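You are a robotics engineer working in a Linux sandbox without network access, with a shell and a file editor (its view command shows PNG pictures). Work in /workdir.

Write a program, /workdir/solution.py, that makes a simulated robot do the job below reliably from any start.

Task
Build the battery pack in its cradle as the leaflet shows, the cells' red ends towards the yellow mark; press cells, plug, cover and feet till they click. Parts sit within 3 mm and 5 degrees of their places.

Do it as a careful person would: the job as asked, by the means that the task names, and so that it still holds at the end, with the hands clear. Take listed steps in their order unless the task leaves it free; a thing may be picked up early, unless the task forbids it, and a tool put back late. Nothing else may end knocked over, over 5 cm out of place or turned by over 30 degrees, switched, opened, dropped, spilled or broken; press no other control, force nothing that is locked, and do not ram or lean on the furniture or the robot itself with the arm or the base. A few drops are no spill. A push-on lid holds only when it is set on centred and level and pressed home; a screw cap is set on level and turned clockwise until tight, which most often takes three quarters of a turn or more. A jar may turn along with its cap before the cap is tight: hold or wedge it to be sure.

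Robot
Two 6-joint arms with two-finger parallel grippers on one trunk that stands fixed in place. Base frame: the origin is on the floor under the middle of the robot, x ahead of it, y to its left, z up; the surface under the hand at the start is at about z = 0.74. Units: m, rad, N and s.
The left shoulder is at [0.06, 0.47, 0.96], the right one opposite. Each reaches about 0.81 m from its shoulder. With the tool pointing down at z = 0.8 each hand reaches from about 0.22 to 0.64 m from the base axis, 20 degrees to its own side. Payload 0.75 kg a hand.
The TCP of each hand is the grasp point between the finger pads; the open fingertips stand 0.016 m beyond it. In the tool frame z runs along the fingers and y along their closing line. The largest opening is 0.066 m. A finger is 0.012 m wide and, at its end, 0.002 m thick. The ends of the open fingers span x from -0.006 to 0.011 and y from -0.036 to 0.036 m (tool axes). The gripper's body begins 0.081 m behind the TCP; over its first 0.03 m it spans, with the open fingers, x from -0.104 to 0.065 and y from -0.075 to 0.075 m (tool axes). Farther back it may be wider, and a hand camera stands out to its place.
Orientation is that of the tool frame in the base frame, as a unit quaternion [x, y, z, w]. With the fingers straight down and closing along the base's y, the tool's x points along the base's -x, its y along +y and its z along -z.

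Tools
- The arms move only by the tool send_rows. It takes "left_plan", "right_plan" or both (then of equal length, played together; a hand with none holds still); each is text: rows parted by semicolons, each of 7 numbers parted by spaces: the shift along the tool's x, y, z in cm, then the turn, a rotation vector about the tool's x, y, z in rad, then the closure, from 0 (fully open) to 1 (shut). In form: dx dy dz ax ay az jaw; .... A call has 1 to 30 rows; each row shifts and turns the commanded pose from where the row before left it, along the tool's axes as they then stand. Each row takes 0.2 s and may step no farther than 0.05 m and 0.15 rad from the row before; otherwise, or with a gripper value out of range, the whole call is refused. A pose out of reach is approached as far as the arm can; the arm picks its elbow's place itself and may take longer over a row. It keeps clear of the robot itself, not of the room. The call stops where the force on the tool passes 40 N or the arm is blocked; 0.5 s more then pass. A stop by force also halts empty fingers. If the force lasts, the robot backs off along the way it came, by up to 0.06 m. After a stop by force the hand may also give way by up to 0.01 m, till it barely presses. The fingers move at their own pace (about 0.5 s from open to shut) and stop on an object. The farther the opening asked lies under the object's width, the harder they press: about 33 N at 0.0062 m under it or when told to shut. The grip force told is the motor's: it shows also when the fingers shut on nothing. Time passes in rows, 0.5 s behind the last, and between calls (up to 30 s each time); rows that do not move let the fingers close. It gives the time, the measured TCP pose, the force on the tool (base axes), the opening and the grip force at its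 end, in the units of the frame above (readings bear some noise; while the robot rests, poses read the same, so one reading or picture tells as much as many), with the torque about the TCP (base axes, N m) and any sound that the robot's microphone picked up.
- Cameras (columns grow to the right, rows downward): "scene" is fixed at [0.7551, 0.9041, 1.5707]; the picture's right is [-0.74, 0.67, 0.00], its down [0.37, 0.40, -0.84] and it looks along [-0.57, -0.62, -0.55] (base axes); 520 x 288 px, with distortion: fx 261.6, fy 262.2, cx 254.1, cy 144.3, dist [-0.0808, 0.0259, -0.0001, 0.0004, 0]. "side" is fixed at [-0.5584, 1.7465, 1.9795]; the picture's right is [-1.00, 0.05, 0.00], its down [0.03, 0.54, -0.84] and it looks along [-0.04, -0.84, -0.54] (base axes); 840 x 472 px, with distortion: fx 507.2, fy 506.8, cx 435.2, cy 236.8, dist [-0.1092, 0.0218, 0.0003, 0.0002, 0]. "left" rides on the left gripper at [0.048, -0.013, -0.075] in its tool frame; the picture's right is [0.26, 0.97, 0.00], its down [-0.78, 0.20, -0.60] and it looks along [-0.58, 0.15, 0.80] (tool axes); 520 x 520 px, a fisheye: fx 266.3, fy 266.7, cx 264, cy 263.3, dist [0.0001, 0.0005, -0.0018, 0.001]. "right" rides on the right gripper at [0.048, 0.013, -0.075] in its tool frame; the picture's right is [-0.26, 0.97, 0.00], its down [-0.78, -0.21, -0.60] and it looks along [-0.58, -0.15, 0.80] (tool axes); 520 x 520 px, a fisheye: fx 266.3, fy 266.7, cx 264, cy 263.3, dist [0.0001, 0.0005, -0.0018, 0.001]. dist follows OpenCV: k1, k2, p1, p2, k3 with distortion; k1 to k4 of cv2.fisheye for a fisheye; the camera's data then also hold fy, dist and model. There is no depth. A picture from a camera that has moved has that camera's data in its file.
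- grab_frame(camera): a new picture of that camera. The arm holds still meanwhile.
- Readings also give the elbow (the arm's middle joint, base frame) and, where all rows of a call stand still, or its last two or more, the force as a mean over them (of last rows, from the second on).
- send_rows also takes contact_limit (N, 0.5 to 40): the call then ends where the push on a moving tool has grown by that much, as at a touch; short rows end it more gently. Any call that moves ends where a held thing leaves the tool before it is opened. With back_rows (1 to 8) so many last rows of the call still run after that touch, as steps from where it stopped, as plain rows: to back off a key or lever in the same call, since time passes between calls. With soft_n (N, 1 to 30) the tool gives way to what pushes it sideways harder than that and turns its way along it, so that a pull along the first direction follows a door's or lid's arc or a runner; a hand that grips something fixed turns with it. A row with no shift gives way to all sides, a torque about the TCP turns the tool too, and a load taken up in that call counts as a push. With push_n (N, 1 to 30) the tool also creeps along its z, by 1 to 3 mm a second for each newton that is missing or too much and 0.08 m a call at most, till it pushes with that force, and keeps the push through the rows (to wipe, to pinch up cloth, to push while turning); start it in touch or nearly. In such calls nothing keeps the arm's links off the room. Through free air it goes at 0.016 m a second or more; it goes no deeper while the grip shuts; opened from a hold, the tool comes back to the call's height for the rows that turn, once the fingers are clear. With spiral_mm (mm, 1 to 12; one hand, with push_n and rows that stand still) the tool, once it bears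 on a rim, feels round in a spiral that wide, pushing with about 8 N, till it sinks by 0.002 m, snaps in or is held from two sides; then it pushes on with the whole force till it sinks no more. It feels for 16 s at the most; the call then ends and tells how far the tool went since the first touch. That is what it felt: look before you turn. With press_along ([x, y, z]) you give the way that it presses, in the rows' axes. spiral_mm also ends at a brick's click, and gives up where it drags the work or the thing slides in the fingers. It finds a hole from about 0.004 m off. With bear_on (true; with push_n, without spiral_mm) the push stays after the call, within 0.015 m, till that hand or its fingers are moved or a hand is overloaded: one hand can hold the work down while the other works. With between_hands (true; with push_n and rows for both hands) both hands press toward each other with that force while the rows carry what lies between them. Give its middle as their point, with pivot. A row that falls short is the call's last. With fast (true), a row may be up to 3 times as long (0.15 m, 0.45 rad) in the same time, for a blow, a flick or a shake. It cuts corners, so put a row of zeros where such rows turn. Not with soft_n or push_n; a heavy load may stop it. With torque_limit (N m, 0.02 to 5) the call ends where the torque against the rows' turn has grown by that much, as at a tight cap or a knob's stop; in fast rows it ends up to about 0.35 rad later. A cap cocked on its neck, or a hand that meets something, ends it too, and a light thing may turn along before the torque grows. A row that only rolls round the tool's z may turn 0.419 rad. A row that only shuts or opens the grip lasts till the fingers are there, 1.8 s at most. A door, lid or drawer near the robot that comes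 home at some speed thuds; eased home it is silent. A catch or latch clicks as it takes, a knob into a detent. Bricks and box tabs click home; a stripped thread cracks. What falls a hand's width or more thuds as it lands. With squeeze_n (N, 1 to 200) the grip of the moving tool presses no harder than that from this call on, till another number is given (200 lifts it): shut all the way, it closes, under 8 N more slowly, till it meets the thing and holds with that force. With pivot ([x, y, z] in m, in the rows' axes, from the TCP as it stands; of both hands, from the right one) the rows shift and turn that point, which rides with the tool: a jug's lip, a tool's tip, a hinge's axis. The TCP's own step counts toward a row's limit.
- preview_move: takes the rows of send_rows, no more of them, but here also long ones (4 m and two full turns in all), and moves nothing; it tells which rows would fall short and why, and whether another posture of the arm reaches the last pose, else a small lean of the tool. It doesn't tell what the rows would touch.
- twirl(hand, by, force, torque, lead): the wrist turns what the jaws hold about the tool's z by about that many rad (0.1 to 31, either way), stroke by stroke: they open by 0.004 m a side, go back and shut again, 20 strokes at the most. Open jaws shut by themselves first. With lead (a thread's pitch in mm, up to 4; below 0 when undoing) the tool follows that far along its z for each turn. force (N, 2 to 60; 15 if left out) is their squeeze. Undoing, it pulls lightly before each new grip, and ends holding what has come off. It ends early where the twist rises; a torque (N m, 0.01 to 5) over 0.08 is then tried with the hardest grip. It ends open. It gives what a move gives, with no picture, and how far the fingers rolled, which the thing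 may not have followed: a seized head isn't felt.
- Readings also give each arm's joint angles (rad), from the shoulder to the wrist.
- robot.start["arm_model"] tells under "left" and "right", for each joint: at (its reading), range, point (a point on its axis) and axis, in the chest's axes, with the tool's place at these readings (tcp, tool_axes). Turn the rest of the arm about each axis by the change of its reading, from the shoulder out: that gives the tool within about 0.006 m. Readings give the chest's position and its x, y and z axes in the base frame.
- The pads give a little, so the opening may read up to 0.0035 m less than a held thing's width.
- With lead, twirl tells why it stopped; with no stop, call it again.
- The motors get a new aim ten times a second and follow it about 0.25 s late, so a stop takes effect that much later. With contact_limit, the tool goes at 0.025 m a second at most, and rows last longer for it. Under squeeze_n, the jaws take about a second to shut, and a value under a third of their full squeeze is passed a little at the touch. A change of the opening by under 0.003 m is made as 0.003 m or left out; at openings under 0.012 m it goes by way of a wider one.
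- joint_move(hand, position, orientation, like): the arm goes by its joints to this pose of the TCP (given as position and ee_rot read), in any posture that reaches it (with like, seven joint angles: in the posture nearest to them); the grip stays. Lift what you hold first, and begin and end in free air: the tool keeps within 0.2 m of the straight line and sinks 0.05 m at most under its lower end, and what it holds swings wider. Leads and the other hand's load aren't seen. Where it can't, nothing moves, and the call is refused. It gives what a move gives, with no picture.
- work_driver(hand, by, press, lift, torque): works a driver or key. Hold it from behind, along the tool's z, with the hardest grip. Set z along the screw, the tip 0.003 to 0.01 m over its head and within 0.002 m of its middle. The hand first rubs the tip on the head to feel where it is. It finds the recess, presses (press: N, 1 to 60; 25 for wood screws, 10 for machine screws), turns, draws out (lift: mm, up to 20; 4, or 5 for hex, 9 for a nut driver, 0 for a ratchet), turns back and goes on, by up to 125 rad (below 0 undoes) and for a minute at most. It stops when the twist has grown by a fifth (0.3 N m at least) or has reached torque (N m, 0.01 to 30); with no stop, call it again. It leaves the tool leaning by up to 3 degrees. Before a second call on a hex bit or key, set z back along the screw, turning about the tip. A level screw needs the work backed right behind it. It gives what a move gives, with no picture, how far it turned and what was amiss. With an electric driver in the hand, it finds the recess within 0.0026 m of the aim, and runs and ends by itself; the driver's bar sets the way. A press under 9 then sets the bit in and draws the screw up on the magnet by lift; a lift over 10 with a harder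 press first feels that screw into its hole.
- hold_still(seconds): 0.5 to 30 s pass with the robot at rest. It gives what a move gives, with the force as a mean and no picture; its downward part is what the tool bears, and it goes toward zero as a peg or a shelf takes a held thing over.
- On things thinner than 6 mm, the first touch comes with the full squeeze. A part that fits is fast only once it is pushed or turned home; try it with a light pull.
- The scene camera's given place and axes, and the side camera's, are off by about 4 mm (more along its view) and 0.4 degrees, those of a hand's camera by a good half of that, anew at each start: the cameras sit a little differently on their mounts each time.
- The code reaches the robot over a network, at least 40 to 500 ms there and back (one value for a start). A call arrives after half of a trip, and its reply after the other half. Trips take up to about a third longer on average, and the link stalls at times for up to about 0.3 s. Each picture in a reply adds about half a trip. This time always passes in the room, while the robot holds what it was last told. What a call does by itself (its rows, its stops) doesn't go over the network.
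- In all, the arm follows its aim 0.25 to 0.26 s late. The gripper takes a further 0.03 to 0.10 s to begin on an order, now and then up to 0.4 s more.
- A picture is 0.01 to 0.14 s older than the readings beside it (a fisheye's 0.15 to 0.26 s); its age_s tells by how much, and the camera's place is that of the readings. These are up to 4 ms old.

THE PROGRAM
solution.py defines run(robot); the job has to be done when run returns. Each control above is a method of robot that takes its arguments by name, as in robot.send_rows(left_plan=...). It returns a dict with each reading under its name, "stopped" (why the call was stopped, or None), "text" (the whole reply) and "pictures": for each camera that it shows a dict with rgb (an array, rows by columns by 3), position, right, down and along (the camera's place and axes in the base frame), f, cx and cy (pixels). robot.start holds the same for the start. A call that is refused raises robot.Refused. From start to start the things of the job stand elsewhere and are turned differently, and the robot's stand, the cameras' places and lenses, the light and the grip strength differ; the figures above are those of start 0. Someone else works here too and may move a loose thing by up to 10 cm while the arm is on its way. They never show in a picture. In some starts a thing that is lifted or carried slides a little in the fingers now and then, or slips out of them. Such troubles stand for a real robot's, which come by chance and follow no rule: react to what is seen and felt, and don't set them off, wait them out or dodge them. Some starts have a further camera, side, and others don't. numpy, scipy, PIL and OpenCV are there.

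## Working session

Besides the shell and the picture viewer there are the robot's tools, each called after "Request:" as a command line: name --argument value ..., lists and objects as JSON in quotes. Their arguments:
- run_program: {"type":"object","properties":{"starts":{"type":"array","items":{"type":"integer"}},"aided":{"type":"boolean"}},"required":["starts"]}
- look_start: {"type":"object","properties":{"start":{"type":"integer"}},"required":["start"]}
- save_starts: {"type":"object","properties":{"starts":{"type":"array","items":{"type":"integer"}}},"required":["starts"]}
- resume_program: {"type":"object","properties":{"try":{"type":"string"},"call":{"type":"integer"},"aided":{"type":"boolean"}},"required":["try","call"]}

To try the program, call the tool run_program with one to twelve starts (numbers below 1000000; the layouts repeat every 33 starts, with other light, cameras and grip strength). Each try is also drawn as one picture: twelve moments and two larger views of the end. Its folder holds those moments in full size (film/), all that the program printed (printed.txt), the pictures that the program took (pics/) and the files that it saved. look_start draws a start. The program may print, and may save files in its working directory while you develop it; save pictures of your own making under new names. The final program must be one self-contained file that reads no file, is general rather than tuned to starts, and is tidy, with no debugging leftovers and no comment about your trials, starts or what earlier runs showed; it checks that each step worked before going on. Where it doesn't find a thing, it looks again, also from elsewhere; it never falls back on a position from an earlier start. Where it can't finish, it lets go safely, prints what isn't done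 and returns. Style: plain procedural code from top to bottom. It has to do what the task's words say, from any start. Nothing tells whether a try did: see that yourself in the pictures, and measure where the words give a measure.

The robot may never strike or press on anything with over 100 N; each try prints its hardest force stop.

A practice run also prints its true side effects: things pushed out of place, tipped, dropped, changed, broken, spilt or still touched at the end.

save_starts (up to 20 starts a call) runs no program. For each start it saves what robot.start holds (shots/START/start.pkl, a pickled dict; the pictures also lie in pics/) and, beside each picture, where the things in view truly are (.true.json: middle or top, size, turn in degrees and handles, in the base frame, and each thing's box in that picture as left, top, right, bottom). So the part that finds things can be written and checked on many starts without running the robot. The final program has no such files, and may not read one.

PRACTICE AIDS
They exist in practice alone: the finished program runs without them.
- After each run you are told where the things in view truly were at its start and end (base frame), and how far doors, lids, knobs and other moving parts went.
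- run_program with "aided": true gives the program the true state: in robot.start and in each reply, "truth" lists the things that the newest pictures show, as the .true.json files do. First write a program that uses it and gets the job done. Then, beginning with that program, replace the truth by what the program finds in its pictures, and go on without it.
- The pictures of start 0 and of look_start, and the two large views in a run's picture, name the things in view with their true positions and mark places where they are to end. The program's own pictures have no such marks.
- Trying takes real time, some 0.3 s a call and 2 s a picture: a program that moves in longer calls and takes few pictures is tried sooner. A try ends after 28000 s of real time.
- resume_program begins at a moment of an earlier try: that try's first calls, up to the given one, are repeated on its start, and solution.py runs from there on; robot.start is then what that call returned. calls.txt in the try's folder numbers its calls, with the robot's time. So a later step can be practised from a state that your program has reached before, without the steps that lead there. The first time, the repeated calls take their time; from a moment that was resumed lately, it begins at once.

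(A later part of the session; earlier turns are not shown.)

Request:
run_program --starts '[65,56,62,79,70,71,72,75,77,78]' --aided true

```text
start 65: the program ran to its end; ended at 1296 s after 703 calls; force stops 1, the hardest at 40 N; side effects: none; picture: runs/029_start65/film.png
truly, at the start (base frame, m): battery shell middle [0.448, 0.13, 0.747], turned -179.0 degrees; protection board middle [0.369, -0.06, 0.753], turned -83.0 degrees; battery cell middle [0.31, -0.017, 0.753], turned 118.0 degrees; battery cell middle [0.473, -0.184, 0.755], turned -16.0 degrees; battery cell middle [0.524, 0.034, 0.755], turned 26.0 degrees; battery cell middle [0.581, -0.056, 0.749], turned 67.0 degrees; battery cell middle [0.398, -0.014, 0.749], turned 118.0 degrees; battery cell middle [0.551, -0.274, 0.749], turned -169.0 degrees; plug block middle [0.308, -0.459, 0.748], turned -155.0 degrees; battery cover middle [0.407, -0.347, 0.75], turned 71.0 degrees; rubber foot middle [0.42, -0.117, 0.746], turned -79.0 degrees; rubber foot middle [0.558, -0.386, 0.746], turned -109.0 degrees; cell holder middle [0.33, -0.064, 0.745], turned -83.0 degrees; laptop drive middle [0.492, 0.325, 0.795], turned -125.0 degrees; dusty fan middle [0.447, -0.52, 0.746], turned -78.0 degrees; drive holder middle [0.492, 0.325, 0.753], turned -125.0 degrees
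truly, at the end (base frame, m): battery shell middle [0.493, -0.051, 0.753], turned -90.0 degrees; protection board middle [0.492, -0.041, 0.758], turned -90.0 degrees; battery cell middle [0.478, -0.112, 0.758], turned -90.0 degrees; battery cell middle [0.507, -0.042, 0.759], turned -90.0 degrees; battery cell middle [0.507, 0.028, 0.759], turned -90.0 degrees; battery cell middle [0.478, 0.028, 0.758], turned -90.0 degrees; battery cell middle [0.507, -0.112, 0.759], turned -90.0 degrees; battery cell middle [0.478, -0.042, 0.758], turned -90.0 degrees; plug block middle [0.493, -0.161, 0.759], turned -90.0 degrees; battery cover middle [0.493, -0.042, 0.763], turned -90.0 degrees; rubber foot middle [0.493, -0.12, 0.777], turned 91.0 degrees; rubber foot middle [0.493, 0.036, 0.777], turned 90.0 degrees; dusty fan middle [0.447, -0.52, 0.746], turned -78.0 degrees; green network lead middle [0.466, 0.465, 0.743]; laptop drive middle [0.492, 0.325, 0.795], turned -125.0 degrees; drive holder middle [0.492, 0.325, 0.753], turned -125.0 degrees
S1116112 S1116112 sh+ DROP S1116112 ce- ce+ DROP top+ S1116112 ce- ce+ DROP S1116112 ce- ce+ S1116112 ce+ ce+ S1116112 ce+ bo+ anchor spiral pl+ co+ STOP tips+ fo+ anchor spiral tips+ fo+ cpu 158

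start 56: the program ran to its end; ended at 1896 s after 1102 calls; force stops 11, the hardest at 47 N; side effects: none; picture: runs/029_start56/film.png
truly, at the start (base frame, m): battery shell middle [0.427, 0.249, 0.747], turned 10.0 degrees; protection board middle [0.392, 0.0, 0.753], turned -90.0 degrees; battery cell middle [0.468, 0.052, 0.755], turned -77.0 degrees; battery cell middle [0.489, -0.037, 0.755], turned -74.0 degrees; battery cell middle [0.554, 0.138, 0.749], turned -81.0 degrees; battery cell middle [0.561, 0.037, 0.749], turned -108.0 degrees; battery cell middle [0.291, 0.008, 0.749], turned 81.0 degrees; battery cell middle [0.377, 0.149, 0.749], turned -179.0 degrees; plug block middle [0.544, -0.274, 0.748], turned -111.0 degrees; battery cover middle [0.427, -0.188, 0.75], turned 8.0 degrees; rubber foot middle [0.442, -0.104, 0.746], turned -77.0 degrees; rubber foot middle [0.48, -0.291, 0.746], turned 38.0 degrees; cell holder middle [0.353, 0.0, 0.745], turned -90.0 degrees; laptop drive middle [0.492, 0.375, 0.795], turned -125.0 degrees; drive holder middle [0.492, 0.375, 0.753], turned -125.0 degrees; green plug middle [0.542, 0.469, 0.746], turned -90.0 degrees
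truly, at the end (base frame, m): battery shell middle [0.518, -0.001, 0.759], turned -94.0 degrees; protection board middle [0.392, 0.0, 0.753], turned -90.0 degrees; battery cell middle [0.46, 0.007, 0.755], turned -90.0 degrees; battery cell middle [0.527, -0.063, 0.767], turned -93.0 degrees; battery cell middle [0.483, 0.08, 0.755], turned -90.0 degrees; battery cell middle [0.591, 0.027, 0.749], turned -108.0 degrees; battery cell middle [0.499, -0.061, 0.761], turned -94.0 degrees; battery cell middle [0.532, 0.007, 0.766], turned -94.0 degrees; battery cover middle [0.427, -0.188, 0.75], turned 8.0 degrees; rubber foot middle [0.439, -0.105, 0.746], turned -66.0 degrees; cell holder middle [0.353, 0.0, 0.745], turned -90.0 degrees; leaflet middle [0.723, 0.059, 0.873], turned -95.0 degrees; dusty fan middle [0.447, -0.47, 0.746], turned -78.0 degrees; laptop drive middle [0.492, 0.375, 0.795], turned -125.0 degrees; drive holder middle [0.492, 0.375, 0.753], turned -125.0 degrees; thumb nut middle [0.49, -0.598, 0.781], turned -90.0 degrees
Traceback (most recent call last):
  File "solution.py", line 2057, in run
    try: _run(robot)
         ~~~~^^^^^^^
  File "solution.py", line 1921, in run
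    if not install(kind, seats):
           ~~~~~~~^^^^^^^^^^^^^
  File "solution.py", line 1906, in install
    elif put_in(plan, seats[plan['seat']]):
         ~~~~~~^^^^^^^^^^^^^^^^^^^^^^^^^^^
  File "solution.py", line 2024, in put_in
    if CUR['bad'] > LIMIT[0]: raise Exception('too many bad puts')
                              ^^^^^^^^^^^^^^^^^^^^^^^^^^^^^^^^^^^^
Exception: too many bad puts
S1116112 DROP S0116012 sh- sh+ DROP S1116112 ce- slip S1116112 ce+ ce+ DROP S1116112 ce- anchor spiral S1116112 ce- slip S1116112 ce- S1116112 DROP S1116112 ce- anchor spiral anchor spiral anchor spiral anchor spiral tips+ ce+ S1116112 STOP anchor spiral anchor spiral STOP anchor spiral STOP tips- ce- STOP tips- ce- S1116112 anchor spiral STOP tips- ce- S1116112 STOP STOP tips- ce- STOP STOP tips+ ce+ tips- ce- S1116112 STOP STOP tips- ce- S1116112 ce- cpu 279

start 62: the program ran to its end; ended at 1275 s after 621 calls; force stops 1, the hardest at 40 N; side effects: none; picture: runs/029_start62/film.png
truly, at the start (base frame, m): battery shell middle [0.476, 0.268, 0.747], turned -27.0 degrees; protection board middle [0.392, 0.05, 0.753], turned -90.0 degrees; battery cell middle [0.435, -0.058, 0.749], turned -104.0 degrees; battery cell middle [0.559, 0.097, 0.749], turned 118.0 degrees; battery cell middle [0.479, 0.103, 0.755], turned 100.0 degrees; battery cell middle [0.325, 0.073, 0.755], turned -143.0 degrees; battery cell middle [0.426, -0.329, 0.749], turned 141.0 degrees; battery cell middle [0.326, -0.134, 0.749], turned -167.0 degrees; plug block middle [0.563, -0.008, 0.748], turned -48.0 degrees; battery cover middle [0.467, -0.165, 0.75], turned -13.0 degrees; rubber foot middle [0.669, -0.25, 0.746], turned 59.0 degrees; rubber foot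 middle [0.429, -0.249, 0.746], turned -157.0 degrees; cell holder middle [0.353, 0.05, 0.745], turned -90.0 degrees; laptop drive middle [0.492, 0.425, 0.795], turned -125.0 degrees; drive holder middle [0.492, 0.425, 0.753], turned -125.0 degrees; dusty fan middle [0.447, -0.42, 0.746], turned -78.0 degrees
truly, at the end (base frame, m): battery shell middle [0.492, 0.05, 0.753], turned -90.0 degrees; protection board middle [0.492, 0.058, 0.758], turned -90.0 degrees; battery cell middle [0.507, -0.011, 0.758], turned -90.0 degrees; battery cell middle [0.478, 0.129, 0.758], turned -91.0 degrees; battery cell middle [0.507, 0.059, 0.759], turned -90.0 degrees; battery cell middle [0.478, -0.011, 0.758], turned -90.0 degrees; battery cell middle [0.478, 0.059, 0.759], turned -91.0 degrees; plug block middle [0.492, -0.061, 0.759], turned -90.0 degrees; battery cover middle [0.492, 0.059, 0.763], turned 90.0 degrees; rubber foot middle [0.492, 0.137, 0.777], turned -90.0 degrees; rubber foot middle [0.493, -0.019, 0.777], turned 90.0 degrees; laptop drive middle [0.492, 0.425, 0.795], turned -125.0 degrees; dusty fan middle [0.447, -0.42, 0.746], turned -78.0 degrees; thumb nut middle [0.49, -0.548, 0.781], turned -90.0 degrees; drive holder middle [0.492, 0.425, 0.753], turned -125.0 degrees; green network lead middle [0.465, 0.565, 0.743]
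S1116112 DROP S1116112 sh- sh+ ce+ DROP S1116111 ce- STOP tips+ DROP S1116112 ce- DROP S1116112 ce- ce+ ce+ ce+ ce+ anchor spiral bo+ anchor spiral pl+ anchor DROP S1116112 co- co+ fo+ fo+ cpu 138

start 79: the program ran to its end; ended at 1399 s after 634 calls; force stops 3, the hardest at 40 N; side effects: none; picture: runs/029_start79/film.png
truly, at the start (base frame, m): battery shell middle [0.511, 0.192, 0.747], turned -169.0 degrees; protection board middle [0.427, -0.054, 0.753], turned -88.0 degrees; battery cell middle [0.63, 0.035, 0.749], turned -118.0 degrees; battery cell middle [0.449, 0.101, 0.749], turned 173.0 degrees; battery cell middle [0.497, -0.135, 0.754], turned -157.0 degrees; battery cell middle [0.562, -0.136, 0.755], turned 87.0 degrees; battery cell middle [0.422, -0.342, 0.749], turned -100.0 degrees; battery cell middle [0.561, -0.04, 0.755], turned -139.0 degrees; plug block middle [0.342, -0.431, 0.748], turned -101.0 degrees; battery cover middle [0.57, -0.287, 0.75], turned 9.0 degrees; rubber foot middle [0.614, -0.198, 0.746], turned 173.0 degrees; rubber foot middle [0.546, -0.362, 0.746], turned 102.0 degrees; cell holder middle [0.388, -0.055, 0.745], turned -88.0 degrees
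truly, at the end (base frame, m): battery shell middle [0.541, -0.05, 0.753], turned -90.0 degrees; protection board middle [0.428, -0.054, 0.753], turned -88.0 degrees; battery cell middle [0.676, 0.007, 0.749], turned -118.0 degrees; battery cell middle [0.556, 0.029, 0.758], turned -90.0 degrees; battery cell middle [0.527, -0.041, 0.758], turned -90.0 degrees; battery cell middle [0.556, -0.041, 0.758], turned -90.0 degrees; battery cell middle [0.527, -0.111, 0.759], turned -90.0 degrees; battery cell middle [0.556, -0.111, 0.758], turned -90.0 degrees; plug block middle [0.342, -0.431, 0.748], turned -101.0 degrees; battery cover middle [0.57, -0.287, 0.75], turned 9.0 degrees; rubber foot middle [0.614, -0.198, 0.746], turned 173.0 degrees; rubber foot middle [0.546, -0.362, 0.746], turned 102.0 degrees; laptop drive middle [0.542, 0.325, 0.795], turned -125.0 degrees; drive holder middle [0.542, 0.325, 0.753], turned -125.0 degrees; cell holder middle [0.388, -0.055, 0.745], turned -88.0 degrees; green plug middle [0.592, 0.419, 0.746], turned -90.0 degrees
Traceback (most recent call last):
  File "solution.py", line 2057, in run
    try: _run(robot)
         ~~~~^^^^^^^
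  File "solution.py", line 1921, in run
    if not install(kind, seats):
           ~~~~~~~^^^^^^^^^^^^^
  File "solution.py", line 1902, in install
    look_around()
    ~~~~~~~~~~~^^
  File "solution.py", line 1503, in look_around
    survey(overview())
    ~~~~~~^^^^^^^^^^^^
  File "solution.py", line 2044, in survey
    if CUR['surveys'] > LIMIT[1]: raise Exception('too many surveys')
                                  ^^^^^^^^^^^^^^^^^^^^^^^^^^^^^^^^^^^
Exception: too many surveys
S1116112 slip S1116112 DROP top+ S1116112 sh- anchor spiral STOP anchor spiral anchor spiral sh+ ce+ ce+ ce+ DROP S1116112 ce- DROP S1116112 ce- DROP S1116112 ce- ce+ ce+ S1116112 S1116112 S1116112 S1116112 S1116112 S1116112 S1116112 S1116112 S1116112 S1116112 S1116112 cpu 302

start 70: the program ran to its end; ended at 1182 s after 670 calls; force stops 3, the hardest at 40 N; side effects: none; picture: runs/029_start70/film.png
truly, at the start (base frame, m): battery shell middle [0.443, 0.293, 0.747], turned -8.0 degrees; protection board middle [0.367, 0.046, 0.753], turned -91.0 degrees; battery cell middle [0.484, 0.117, 0.755], turned 53.0 degrees; battery cell middle [0.415, 0.176, 0.749], turned 114.0 degrees; battery cell middle [0.459, 0.009, 0.755], turned 61.0 degrees; battery cell middle [0.298, 0.049, 0.753], turned -151.0 degrees; battery cell middle [0.382, -0.304, 0.749], turned -86.0 degrees; battery cell middle [0.588, -0.002, 0.749], turned 81.0 degrees; plug block middle [0.469, -0.253, 0.748], turned 61.0 degrees; battery cover middle [0.398, -0.158, 0.75], turned -2.0 degrees; rubber foot middle [0.578, -0.147, 0.746], turned -71.0 degrees; rubber foot middle [0.598, -0.106, 0.746], turned 21.0 degrees; cell holder middle [0.328, 0.047, 0.745], turned -91.0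 degrees; laptop drive middle [0.492, 0.425, 0.795], turned -125.0 degrees; dusty fan middle [0.447, -0.42, 0.746], turned -78.0 degrees; drive holder middle [0.492, 0.425, 0.753], turned -125.0 degrees
truly, at the end (base frame, m): battery shell middle [0.493, 0.05, 0.753], turned -90.0 degrees; protection board middle [0.493, 0.059, 0.758], turned -90.0 degrees; battery cell middle [0.478, 0.059, 0.758], turned -90.0 degrees; battery cell middle [0.478, 0.129, 0.758], turned -90.0 degrees; battery cell middle [0.507, 0.059, 0.759], turned -90.0 degrees; battery cell middle [0.478, -0.011, 0.758], turned -90.0 degrees; battery cell middle [0.507, -0.011, 0.759], turned -90.0 degrees; plug block middle [0.493, -0.061, 0.759], turned -90.0 degrees; battery cover middle [0.493, 0.059, 0.763], turned 90.0 degrees; rubber foot middle [0.493, -0.019, 0.777], turned -90.0 degrees; rubber foot middle [0.492, 0.137, 0.777], turned -90.0 degrees; laptop drive middle [0.492, 0.425, 0.795], turned -125.0 degrees; dusty fan middle [0.447, -0.42, 0.746], turned -78.0 degrees; thumb nut middle [0.49, -0.548, 0.781], turned -90.0 degrees; drive holder middle [0.492, 0.425, 0.753], turned -125.0 degrees; green network lead middle [0.465, 0.565, 0.743]
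S1116112 DROP S1116112 sh- sh+ ce+ ce+ DROP S1116112 ce- DROP S1116112 ce- DROP S1116112 ce- ce+ ce+ S1116112 ce+ ce+ bo+ anchor spiral tips+ pl+ anchor spiral STOP tips+ co+ fo+ S1116112 fo+ cpu 149

start 71: the program ran to its end; ended at 1273 s after 597 calls; force stops 0; side effects: none; picture: runs/029_start71/film.png
truly, at the start (base frame, m): battery shell middle [0.392, 0.139, 0.747], turned -11.0 degrees; protection board middle [0.381, -0.068, 0.753], turned -86.0 degrees; battery cell middle [0.504, -0.154, 0.755], turned -64.0 degrees; battery cell middle [0.304, 0.027, 0.755], turned 43.0 degrees; battery cell middle [0.43, -0.183, 0.749], turned 98.0 degrees; battery cell middle [0.327, -0.171, 0.753], turned 98.0 degrees; battery cell middle [0.551, -0.034, 0.753], turned 148.0 degrees; battery cell middle [0.579, -0.115, 0.749], turned 132.0 degrees; plug block middle [0.457, -0.488, 0.748], turned -62.0 degrees; battery cover middle [0.433, -0.329, 0.75], turned 7.0 degrees; rubber foot middle [0.577, -0.184, 0.746], turned 1.0 degrees; rubber foot middle [0.376, -0.251, 0.746], turned 17.0 degrees; cell holder middle [0.342, -0.071, 0.745], turned -86.0 degrees; laptop drive middle [0.492, 0.275, 0.795], turned -125.0 degrees; drive holder middle [0.492, 0.275, 0.753], turned -125.0 degrees; green plug middle [0.542, 0.369, 0.746], turned -90.0 degrees
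truly, at the end (base frame, m): battery shell middle [0.492, -0.1, 0.753], turned -90.0 degrees; protection board middle [0.492, -0.091, 0.758], turned 90.0 degrees; battery cell middle [0.506, -0.092, 0.759], turned -90.0 degrees; battery cell middle [0.507, -0.022, 0.758], turned -91.0 degrees; battery cell middle [0.506, -0.162, 0.758], turned -90.0 degrees; battery cell middle [0.477, -0.091, 0.759], turned -90.0 degrees; battery cell middle [0.477, -0.161, 0.758], turned -90.0 degrees; battery cell middle [0.478, -0.021, 0.758], turned -90.0 degrees; plug block middle [0.492, -0.211, 0.759], turned -90.0 degrees; battery cover middle [0.492, -0.091, 0.763], turned 90.0 degrees; rubber foot middle [0.492, -0.013, 0.777], turned 90.0 degrees; green network lead middle [0.466, 0.415, 0.743]; dusty fan middle [0.447, -0.57, 0.746], turned -78.0 degrees; laptop drive middle [0.492, 0.275, 0.795], turned -125.0 degrees; drive holder middle [0.492, 0.275, 0.753], turned -125.0 degrees; green plug middle [0.542, 0.461, 0.746], turned -90.0 degrees
S1116112 DROP S1116112 sh- sh+ ce+ ce+ DROP top+ S1116112 ce- tips+ DROP S1116112 ce- DROP S1116112 ce- ce+ ce+ ce+ bo+ pl+ DROP top+ S1116112 co- co+ fo+ fo+ cpu 151

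start 72: the program ran to its end; ended at 1606 s after 889 calls; force stops 6, the hardest at 48 N; side effects: none; picture: runs/029_start72/film.png
truly, at the start (base frame, m): battery shell middle [0.48, 0.218, 0.747], turned 2.0 degrees; protection board middle [0.367, -0.029, 0.753], turned -96.0 degrees; battery cell middle [0.404, 0.288, 0.749], turned -21.0 degrees; battery cell middle [0.423, 0.116, 0.749], turned 130.0 degrees; battery cell middle [0.505, 0.035, 0.755], turned 54.0 degrees; battery cell middle [0.585, -0.04, 0.749], turned -14.0 degrees; battery cell middle [0.304, -0.029, 0.754], turned 136.0 degrees; battery cell middle [0.359, 0.138, 0.749], turned -52.0 degrees; plug block middle [0.365, -0.282, 0.748], turned 87.0 degrees; battery cover middle [0.555, -0.201, 0.75], turned -2.0 degrees; rubber foot middle [0.464, -0.396, 0.746], turned 139.0 degrees; rubber foot middle [0.343, -0.209, 0.746], turned -51.0 degrees; cell holder middle [0.329, -0.025, 0.745], turned -96.0 degrees; laptop drive middle [0.492, 0.375, 0.795], turned -125.0 degrees; drive holder middle [0.492, 0.375, 0.753], turned -125.0 degrees; dusty fan middle [0.447, -0.47, 0.746], turned -78.0 degrees
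truly, at the end (base frame, m): battery shell middle [0.493, 0.079, 0.758], turned -87.0 degrees; protection board middle [0.366, -0.03, 0.753], turned -96.0 degrees; battery cell middle [0.386, -0.038, 0.749], turned -98.0 degrees; battery cell middle [0.482, 0.017, 0.761], turned -88.0 degrees; battery cell middle [0.507, 0.089, 0.763], turned -87.0 degrees; battery cell middle [0.474, -0.058, 0.757], turned -84.0 degrees; battery cell middle [0.503, 0.159, 0.766], turned -87.0 degrees; battery cell middle [0.511, 0.019, 0.76], turned -86.0 degrees; plug block middle [0.365, -0.282, 0.748], turned 87.0 degrees; battery cover middle [0.555, -0.201, 0.75], turned -2.0 degrees; rubber foot middle [0.464, -0.396, 0.746], turned 139.0 degrees; rubber foot middle [0.343, -0.209, 0.746], turned -51.0 degrees; dusty fan middle [0.447, -0.47, 0.746], turned -78.0 degrees; laptop drive middle [0.492, 0.375, 0.795], turned -125.0 degrees; green network lead middle [0.466, 0.515, 0.743]; thumb nut middle [0.49, -0.598, 0.781], turned -90.0 degrees
Not done: the cell and what comes after it.
S1116112 DROP S1116112 sh- anchor spiral sh+ ce+ ce+ ce+ DROP S1116112 ce- tips+ S1116112 S1116112 DROP S1116112 ce- DROP S1116112 ce- anchor spiral anchor spiral anchor spiral anchor spiral ce- anchor spiral ce+ STOP tips- ce- S1116112 STOP STOP tips- ce- S1116112 S1116112 anchor spiral anchor spiral S1116112 ce- STOP STOP tips- ce- ce- ce- cpu 188

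start 75: the program ran to its end; ended at 926 s after 509 calls; force stops 0; side effects: none; picture: runs/029_start75/film.png
truly, at the start (base frame, m): battery shell middle [0.393, 0.338, 0.747], turned -12.0 degrees; protection board middle [0.312, 0.112, 0.753], turned -92.0 degrees; battery cell middle [0.526, 0.181, 0.749], turned 77.0 degrees; battery cell middle [0.397, 0.137, 0.754], turned -156.0 degrees; battery cell middle [0.352, 0.084, 0.749], turned 50.0 degrees; battery cell middle [0.399, 0.245, 0.749], turned 9.0 degrees; battery cell middle [0.322, -0.227, 0.749], turned 78.0 degrees; battery cell middle [0.545, -0.023, 0.749], turned 54.0 degrees; plug block middle [0.474, -0.194, 0.748], turned -79.0 degrees; battery cover middle [0.359, -0.124, 0.75], turned -6.0 degrees; rubber foot middle [0.364, 0.0, 0.746], turned 2.0 degrees; cell holder middle [0.273, 0.113, 0.745], turned -92.0 degrees; laptop drive middle [0.442, 0.475, 0.795], turned -125.0 degrees; drive holder middle [0.442, 0.475, 0.753], turned -125.0 degrees; leaflet middle [0.714, 0.071, 0.873], turned -91.0 degrees; green plug middle [0.492, 0.569, 0.746], turned -90.0 degrees
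truly, at the end (base frame, m): battery shell middle [0.443, 0.099, 0.753], turned -90.0 degrees; protection board middle [0.443, 0.108, 0.758], turned 90.0 degrees; battery cell middle [0.428, 0.178, 0.759], turned -90.0 degrees; battery cell middle [0.457, 0.038, 0.758], turned -91.0 degrees; battery cell middle [0.428, 0.038, 0.758], turned -90.0 degrees; battery cell middle [0.428, 0.108, 0.759], turned -90.0 degrees; plug block middle [0.443, -0.011, 0.759], turned -90.0 degrees; battery cover middle [0.443, 0.108, 0.763], turned -90.0 degrees; rubber foot middle [0.443, 0.186, 0.777], turned -90.0 degrees; rubber foot middle [0.442, 0.03, 0.777], turned -90.0 degrees; laptop drive middle [0.442, 0.475, 0.795], turned -125.0 degrees; thumb nut middle [0.44, -0.498, 0.781], turned -90.0 degrees; dusty fan middle [0.397, -0.37, 0.746], turned -78.0 degrees; clamp bar middle [0.44, -0.528, 0.777], turned -90.0 degrees; thumb nut middle [0.44, -0.558, 0.781], turned -90.0 degrees; drive holder middle [0.442, 0.475, 0.753], turned -125.0 degrees
S1116112 DROP S1116112 sh- sh+ ce+ DROP S1116112 ce- ce+ ce+ DROP S1116112 ce- DROP S1116112 ce- ce+ ce+ ce+ bo+ pl+ co+ fo+ fo+ cpu 116

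start 77: the program ran to its end; ended at 1275 s after 690 calls; force stops 0; side effects: none; picture: runs/029_start77/film.png
truly, at the start (base frame, m): battery shell middle [0.556, 0.183, 0.747], turned 12.0 degrees; protection board middle [0.426, -0.045, 0.753], turned -98.0 degrees; battery cell middle [0.606, -0.032, 0.752], turned -10.0 degrees; battery cell middle [0.538, -0.012, 0.755], turned 78.0 degrees; battery cell middle [0.516, -0.085, 0.755], turned 166.0 degrees; battery cell middle [0.478, 0.057, 0.749], turned -122.0 degrees; battery cell middle [0.407, -0.162, 0.753], turned -62.0 degrees; battery cell middle [0.44, -0.391, 0.749], turned -160.0 degrees; plug block middle [0.634, -0.187, 0.748], turned 176.0 degrees; battery cover middle [0.441, -0.278, 0.75], turned 9.0 degrees; rubber foot middle [0.544, -0.369, 0.746], turned -36.0 degrees; rubber foot middle [0.33, -0.361, 0.746], turned -121.0 degrees; cell holder middle [0.387, -0.039, 0.745], turned -98.0 degrees; laptop drive middle [0.542, 0.325, 0.795], turned -125.0 degrees; drive holder middle [0.542, 0.325, 0.753], turned -125.0 degrees; dusty fan middle [0.497, -0.52, 0.746], turned -78.0 degrees
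truly, at the end (base frame, m): battery shell middle [0.542, -0.05, 0.753], turned -90.0 degrees; protection board middle [0.542, -0.041, 0.758], turned -90.0 degrees; battery cell middle [0.528, -0.041, 0.758], turned -90.0 degrees; battery cell middle [0.556, -0.112, 0.759], turned -90.0 degrees; battery cell middle [0.557, -0.042, 0.759], turned -90.0 degrees; battery cell middle [0.557, 0.028, 0.758], turned -90.0 degrees; battery cell middle [0.528, 0.029, 0.758], turned -90.0 degrees; battery cell middle [0.527, -0.111, 0.758], turned -89.0 degrees; plug block middle [0.542, -0.161, 0.759], turned -90.0 degrees; battery cover middle [0.542, -0.041, 0.763], turned -90.0 degrees; rubber foot middle [0.542, 0.037, 0.777], turned 90.0 degrees; rubber foot middle [0.542, -0.119, 0.777], turned 91.0 degrees; green network lead middle [0.516, 0.465, 0.743]; dusty fan middle [0.497, -0.52, 0.746], turned -78.0 degrees; laptop drive middle [0.542, 0.325, 0.795], turned -125.0 degrees; drive holder middle [0.542, 0.325, 0.753], turned -125.0 degrees
S1116112 DROP S1116112 sh- sh+ ce+ ce+ ce+ ce+ DROP top+ S1116112 ce- ce+ S1116112 DROP S1116112 ce- DROP S1116112 ce- ce+ bo+ pl+ DROP top+ S1116112 co- co+ fo+ tips+ fo+ cpu 180

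start 78: the program ran to its end; ended at 1219 s after 603 calls; force stops 0; side effects: none; picture: runs/029_start78/film.png
truly, at the start (base frame, m): battery shell middle [0.398, 0.204, 0.747], turned 9.0 degrees; protection board middle [0.352, -0.016, 0.753], turned -97.0 degrees; battery cell middle [0.517, -0.012, 0.749], turned -165.0 degrees; battery cell middle [0.314, 0.114, 0.753], turned 52.0 degrees; battery cell middle [0.291, -0.109, 0.753], turned -131.0 degrees; battery cell middle [0.512, -0.075, 0.752], turned -12.0 degrees; battery cell middle [0.541, 0.036, 0.749], turned -111.0 degrees; battery cell middle [0.393, -0.003, 0.749], turned 90.0 degrees; plug block middle [0.536, -0.163, 0.748], turned 31.0 degrees; battery cover middle [0.388, -0.232, 0.75], turned 16.0 degrees; rubber foot middle [0.313, -0.362, 0.746], turned -55.0 degrees; rubber foot middle [0.44, -0.327, 0.746], turned -166.0 degrees; cell holder middle [0.313, -0.011, 0.745], turned -97.0 degrees; laptop drive middle [0.442, 0.375, 0.795], turned -125.0 degrees; drive holder middle [0.442, 0.375, 0.753], turned -125.0 degrees
truly, at the end (base frame, m): battery shell middle [0.442, 0.0, 0.753], turned -90.0 degrees; battery cell middle [0.427, 0.079, 0.758], turned -90.0 degrees; battery cell middle [0.456, 0.009, 0.758], turned -90.0 degrees; battery cell middle [0.427, 0.009, 0.758], turned -89.0 degrees; battery cell middle [0.428, -0.061, 0.758], turned -89.0 degrees; battery cell middle [0.456, 0.079, 0.758], turned -90.0 degrees; battery cell middle [0.457, -0.061, 0.758], turned -89.0 degrees; plug block middle [0.443, -0.111, 0.759], turned -90.0 degrees; battery cover middle [0.442, 0.009, 0.763], turned -90.0 degrees; rubber foot middle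 [0.441, 0.087, 0.777], turned 91.0 degrees; rubber foot middle [0.442, -0.069, 0.777], turned 90.0 degrees; laptop drive middle [0.442, 0.375, 0.795], turned -125.0 degrees; dusty fan middle [0.397, -0.47, 0.746], turned -78.0 degrees; green network lead middle [0.415, 0.515, 0.743]; drive holder middle [0.442, 0.375, 0.753], turned -125.0 degrees; thumb nut middle [0.44, -0.598, 0.781], turned -90.0 degrees
S1116112 sh+ ce+ S1116112 ce+ DROP S1116112 ce- DROP S1116112 ce- DROP S1116112 ce- ce+ ce+ ce+ ce+ bo+ anchor spiral pl+ DROP top+ S1116112 co- co+ fo+ fo+ cpu 142
```

```bash
cd /workdir; wc -l src/*.py; ls runs | tail -15
```

```text
  318 src/a_base.py
  276 src/b_see.py
  136 src/c_shapes.py
  172 src/d_calib.py
  280 src/e_find.py
  260 src/f_plan.py
  403 src/g_act.py
   80 src/z_run.py
 1925 total
024_start36
025_start29
026_start29
027_start29
028_start29
029_start56
029_start62
029_start65
029_start70
029_start71
029_start72
029_start75
029_start77
029_start78
029_start79
```

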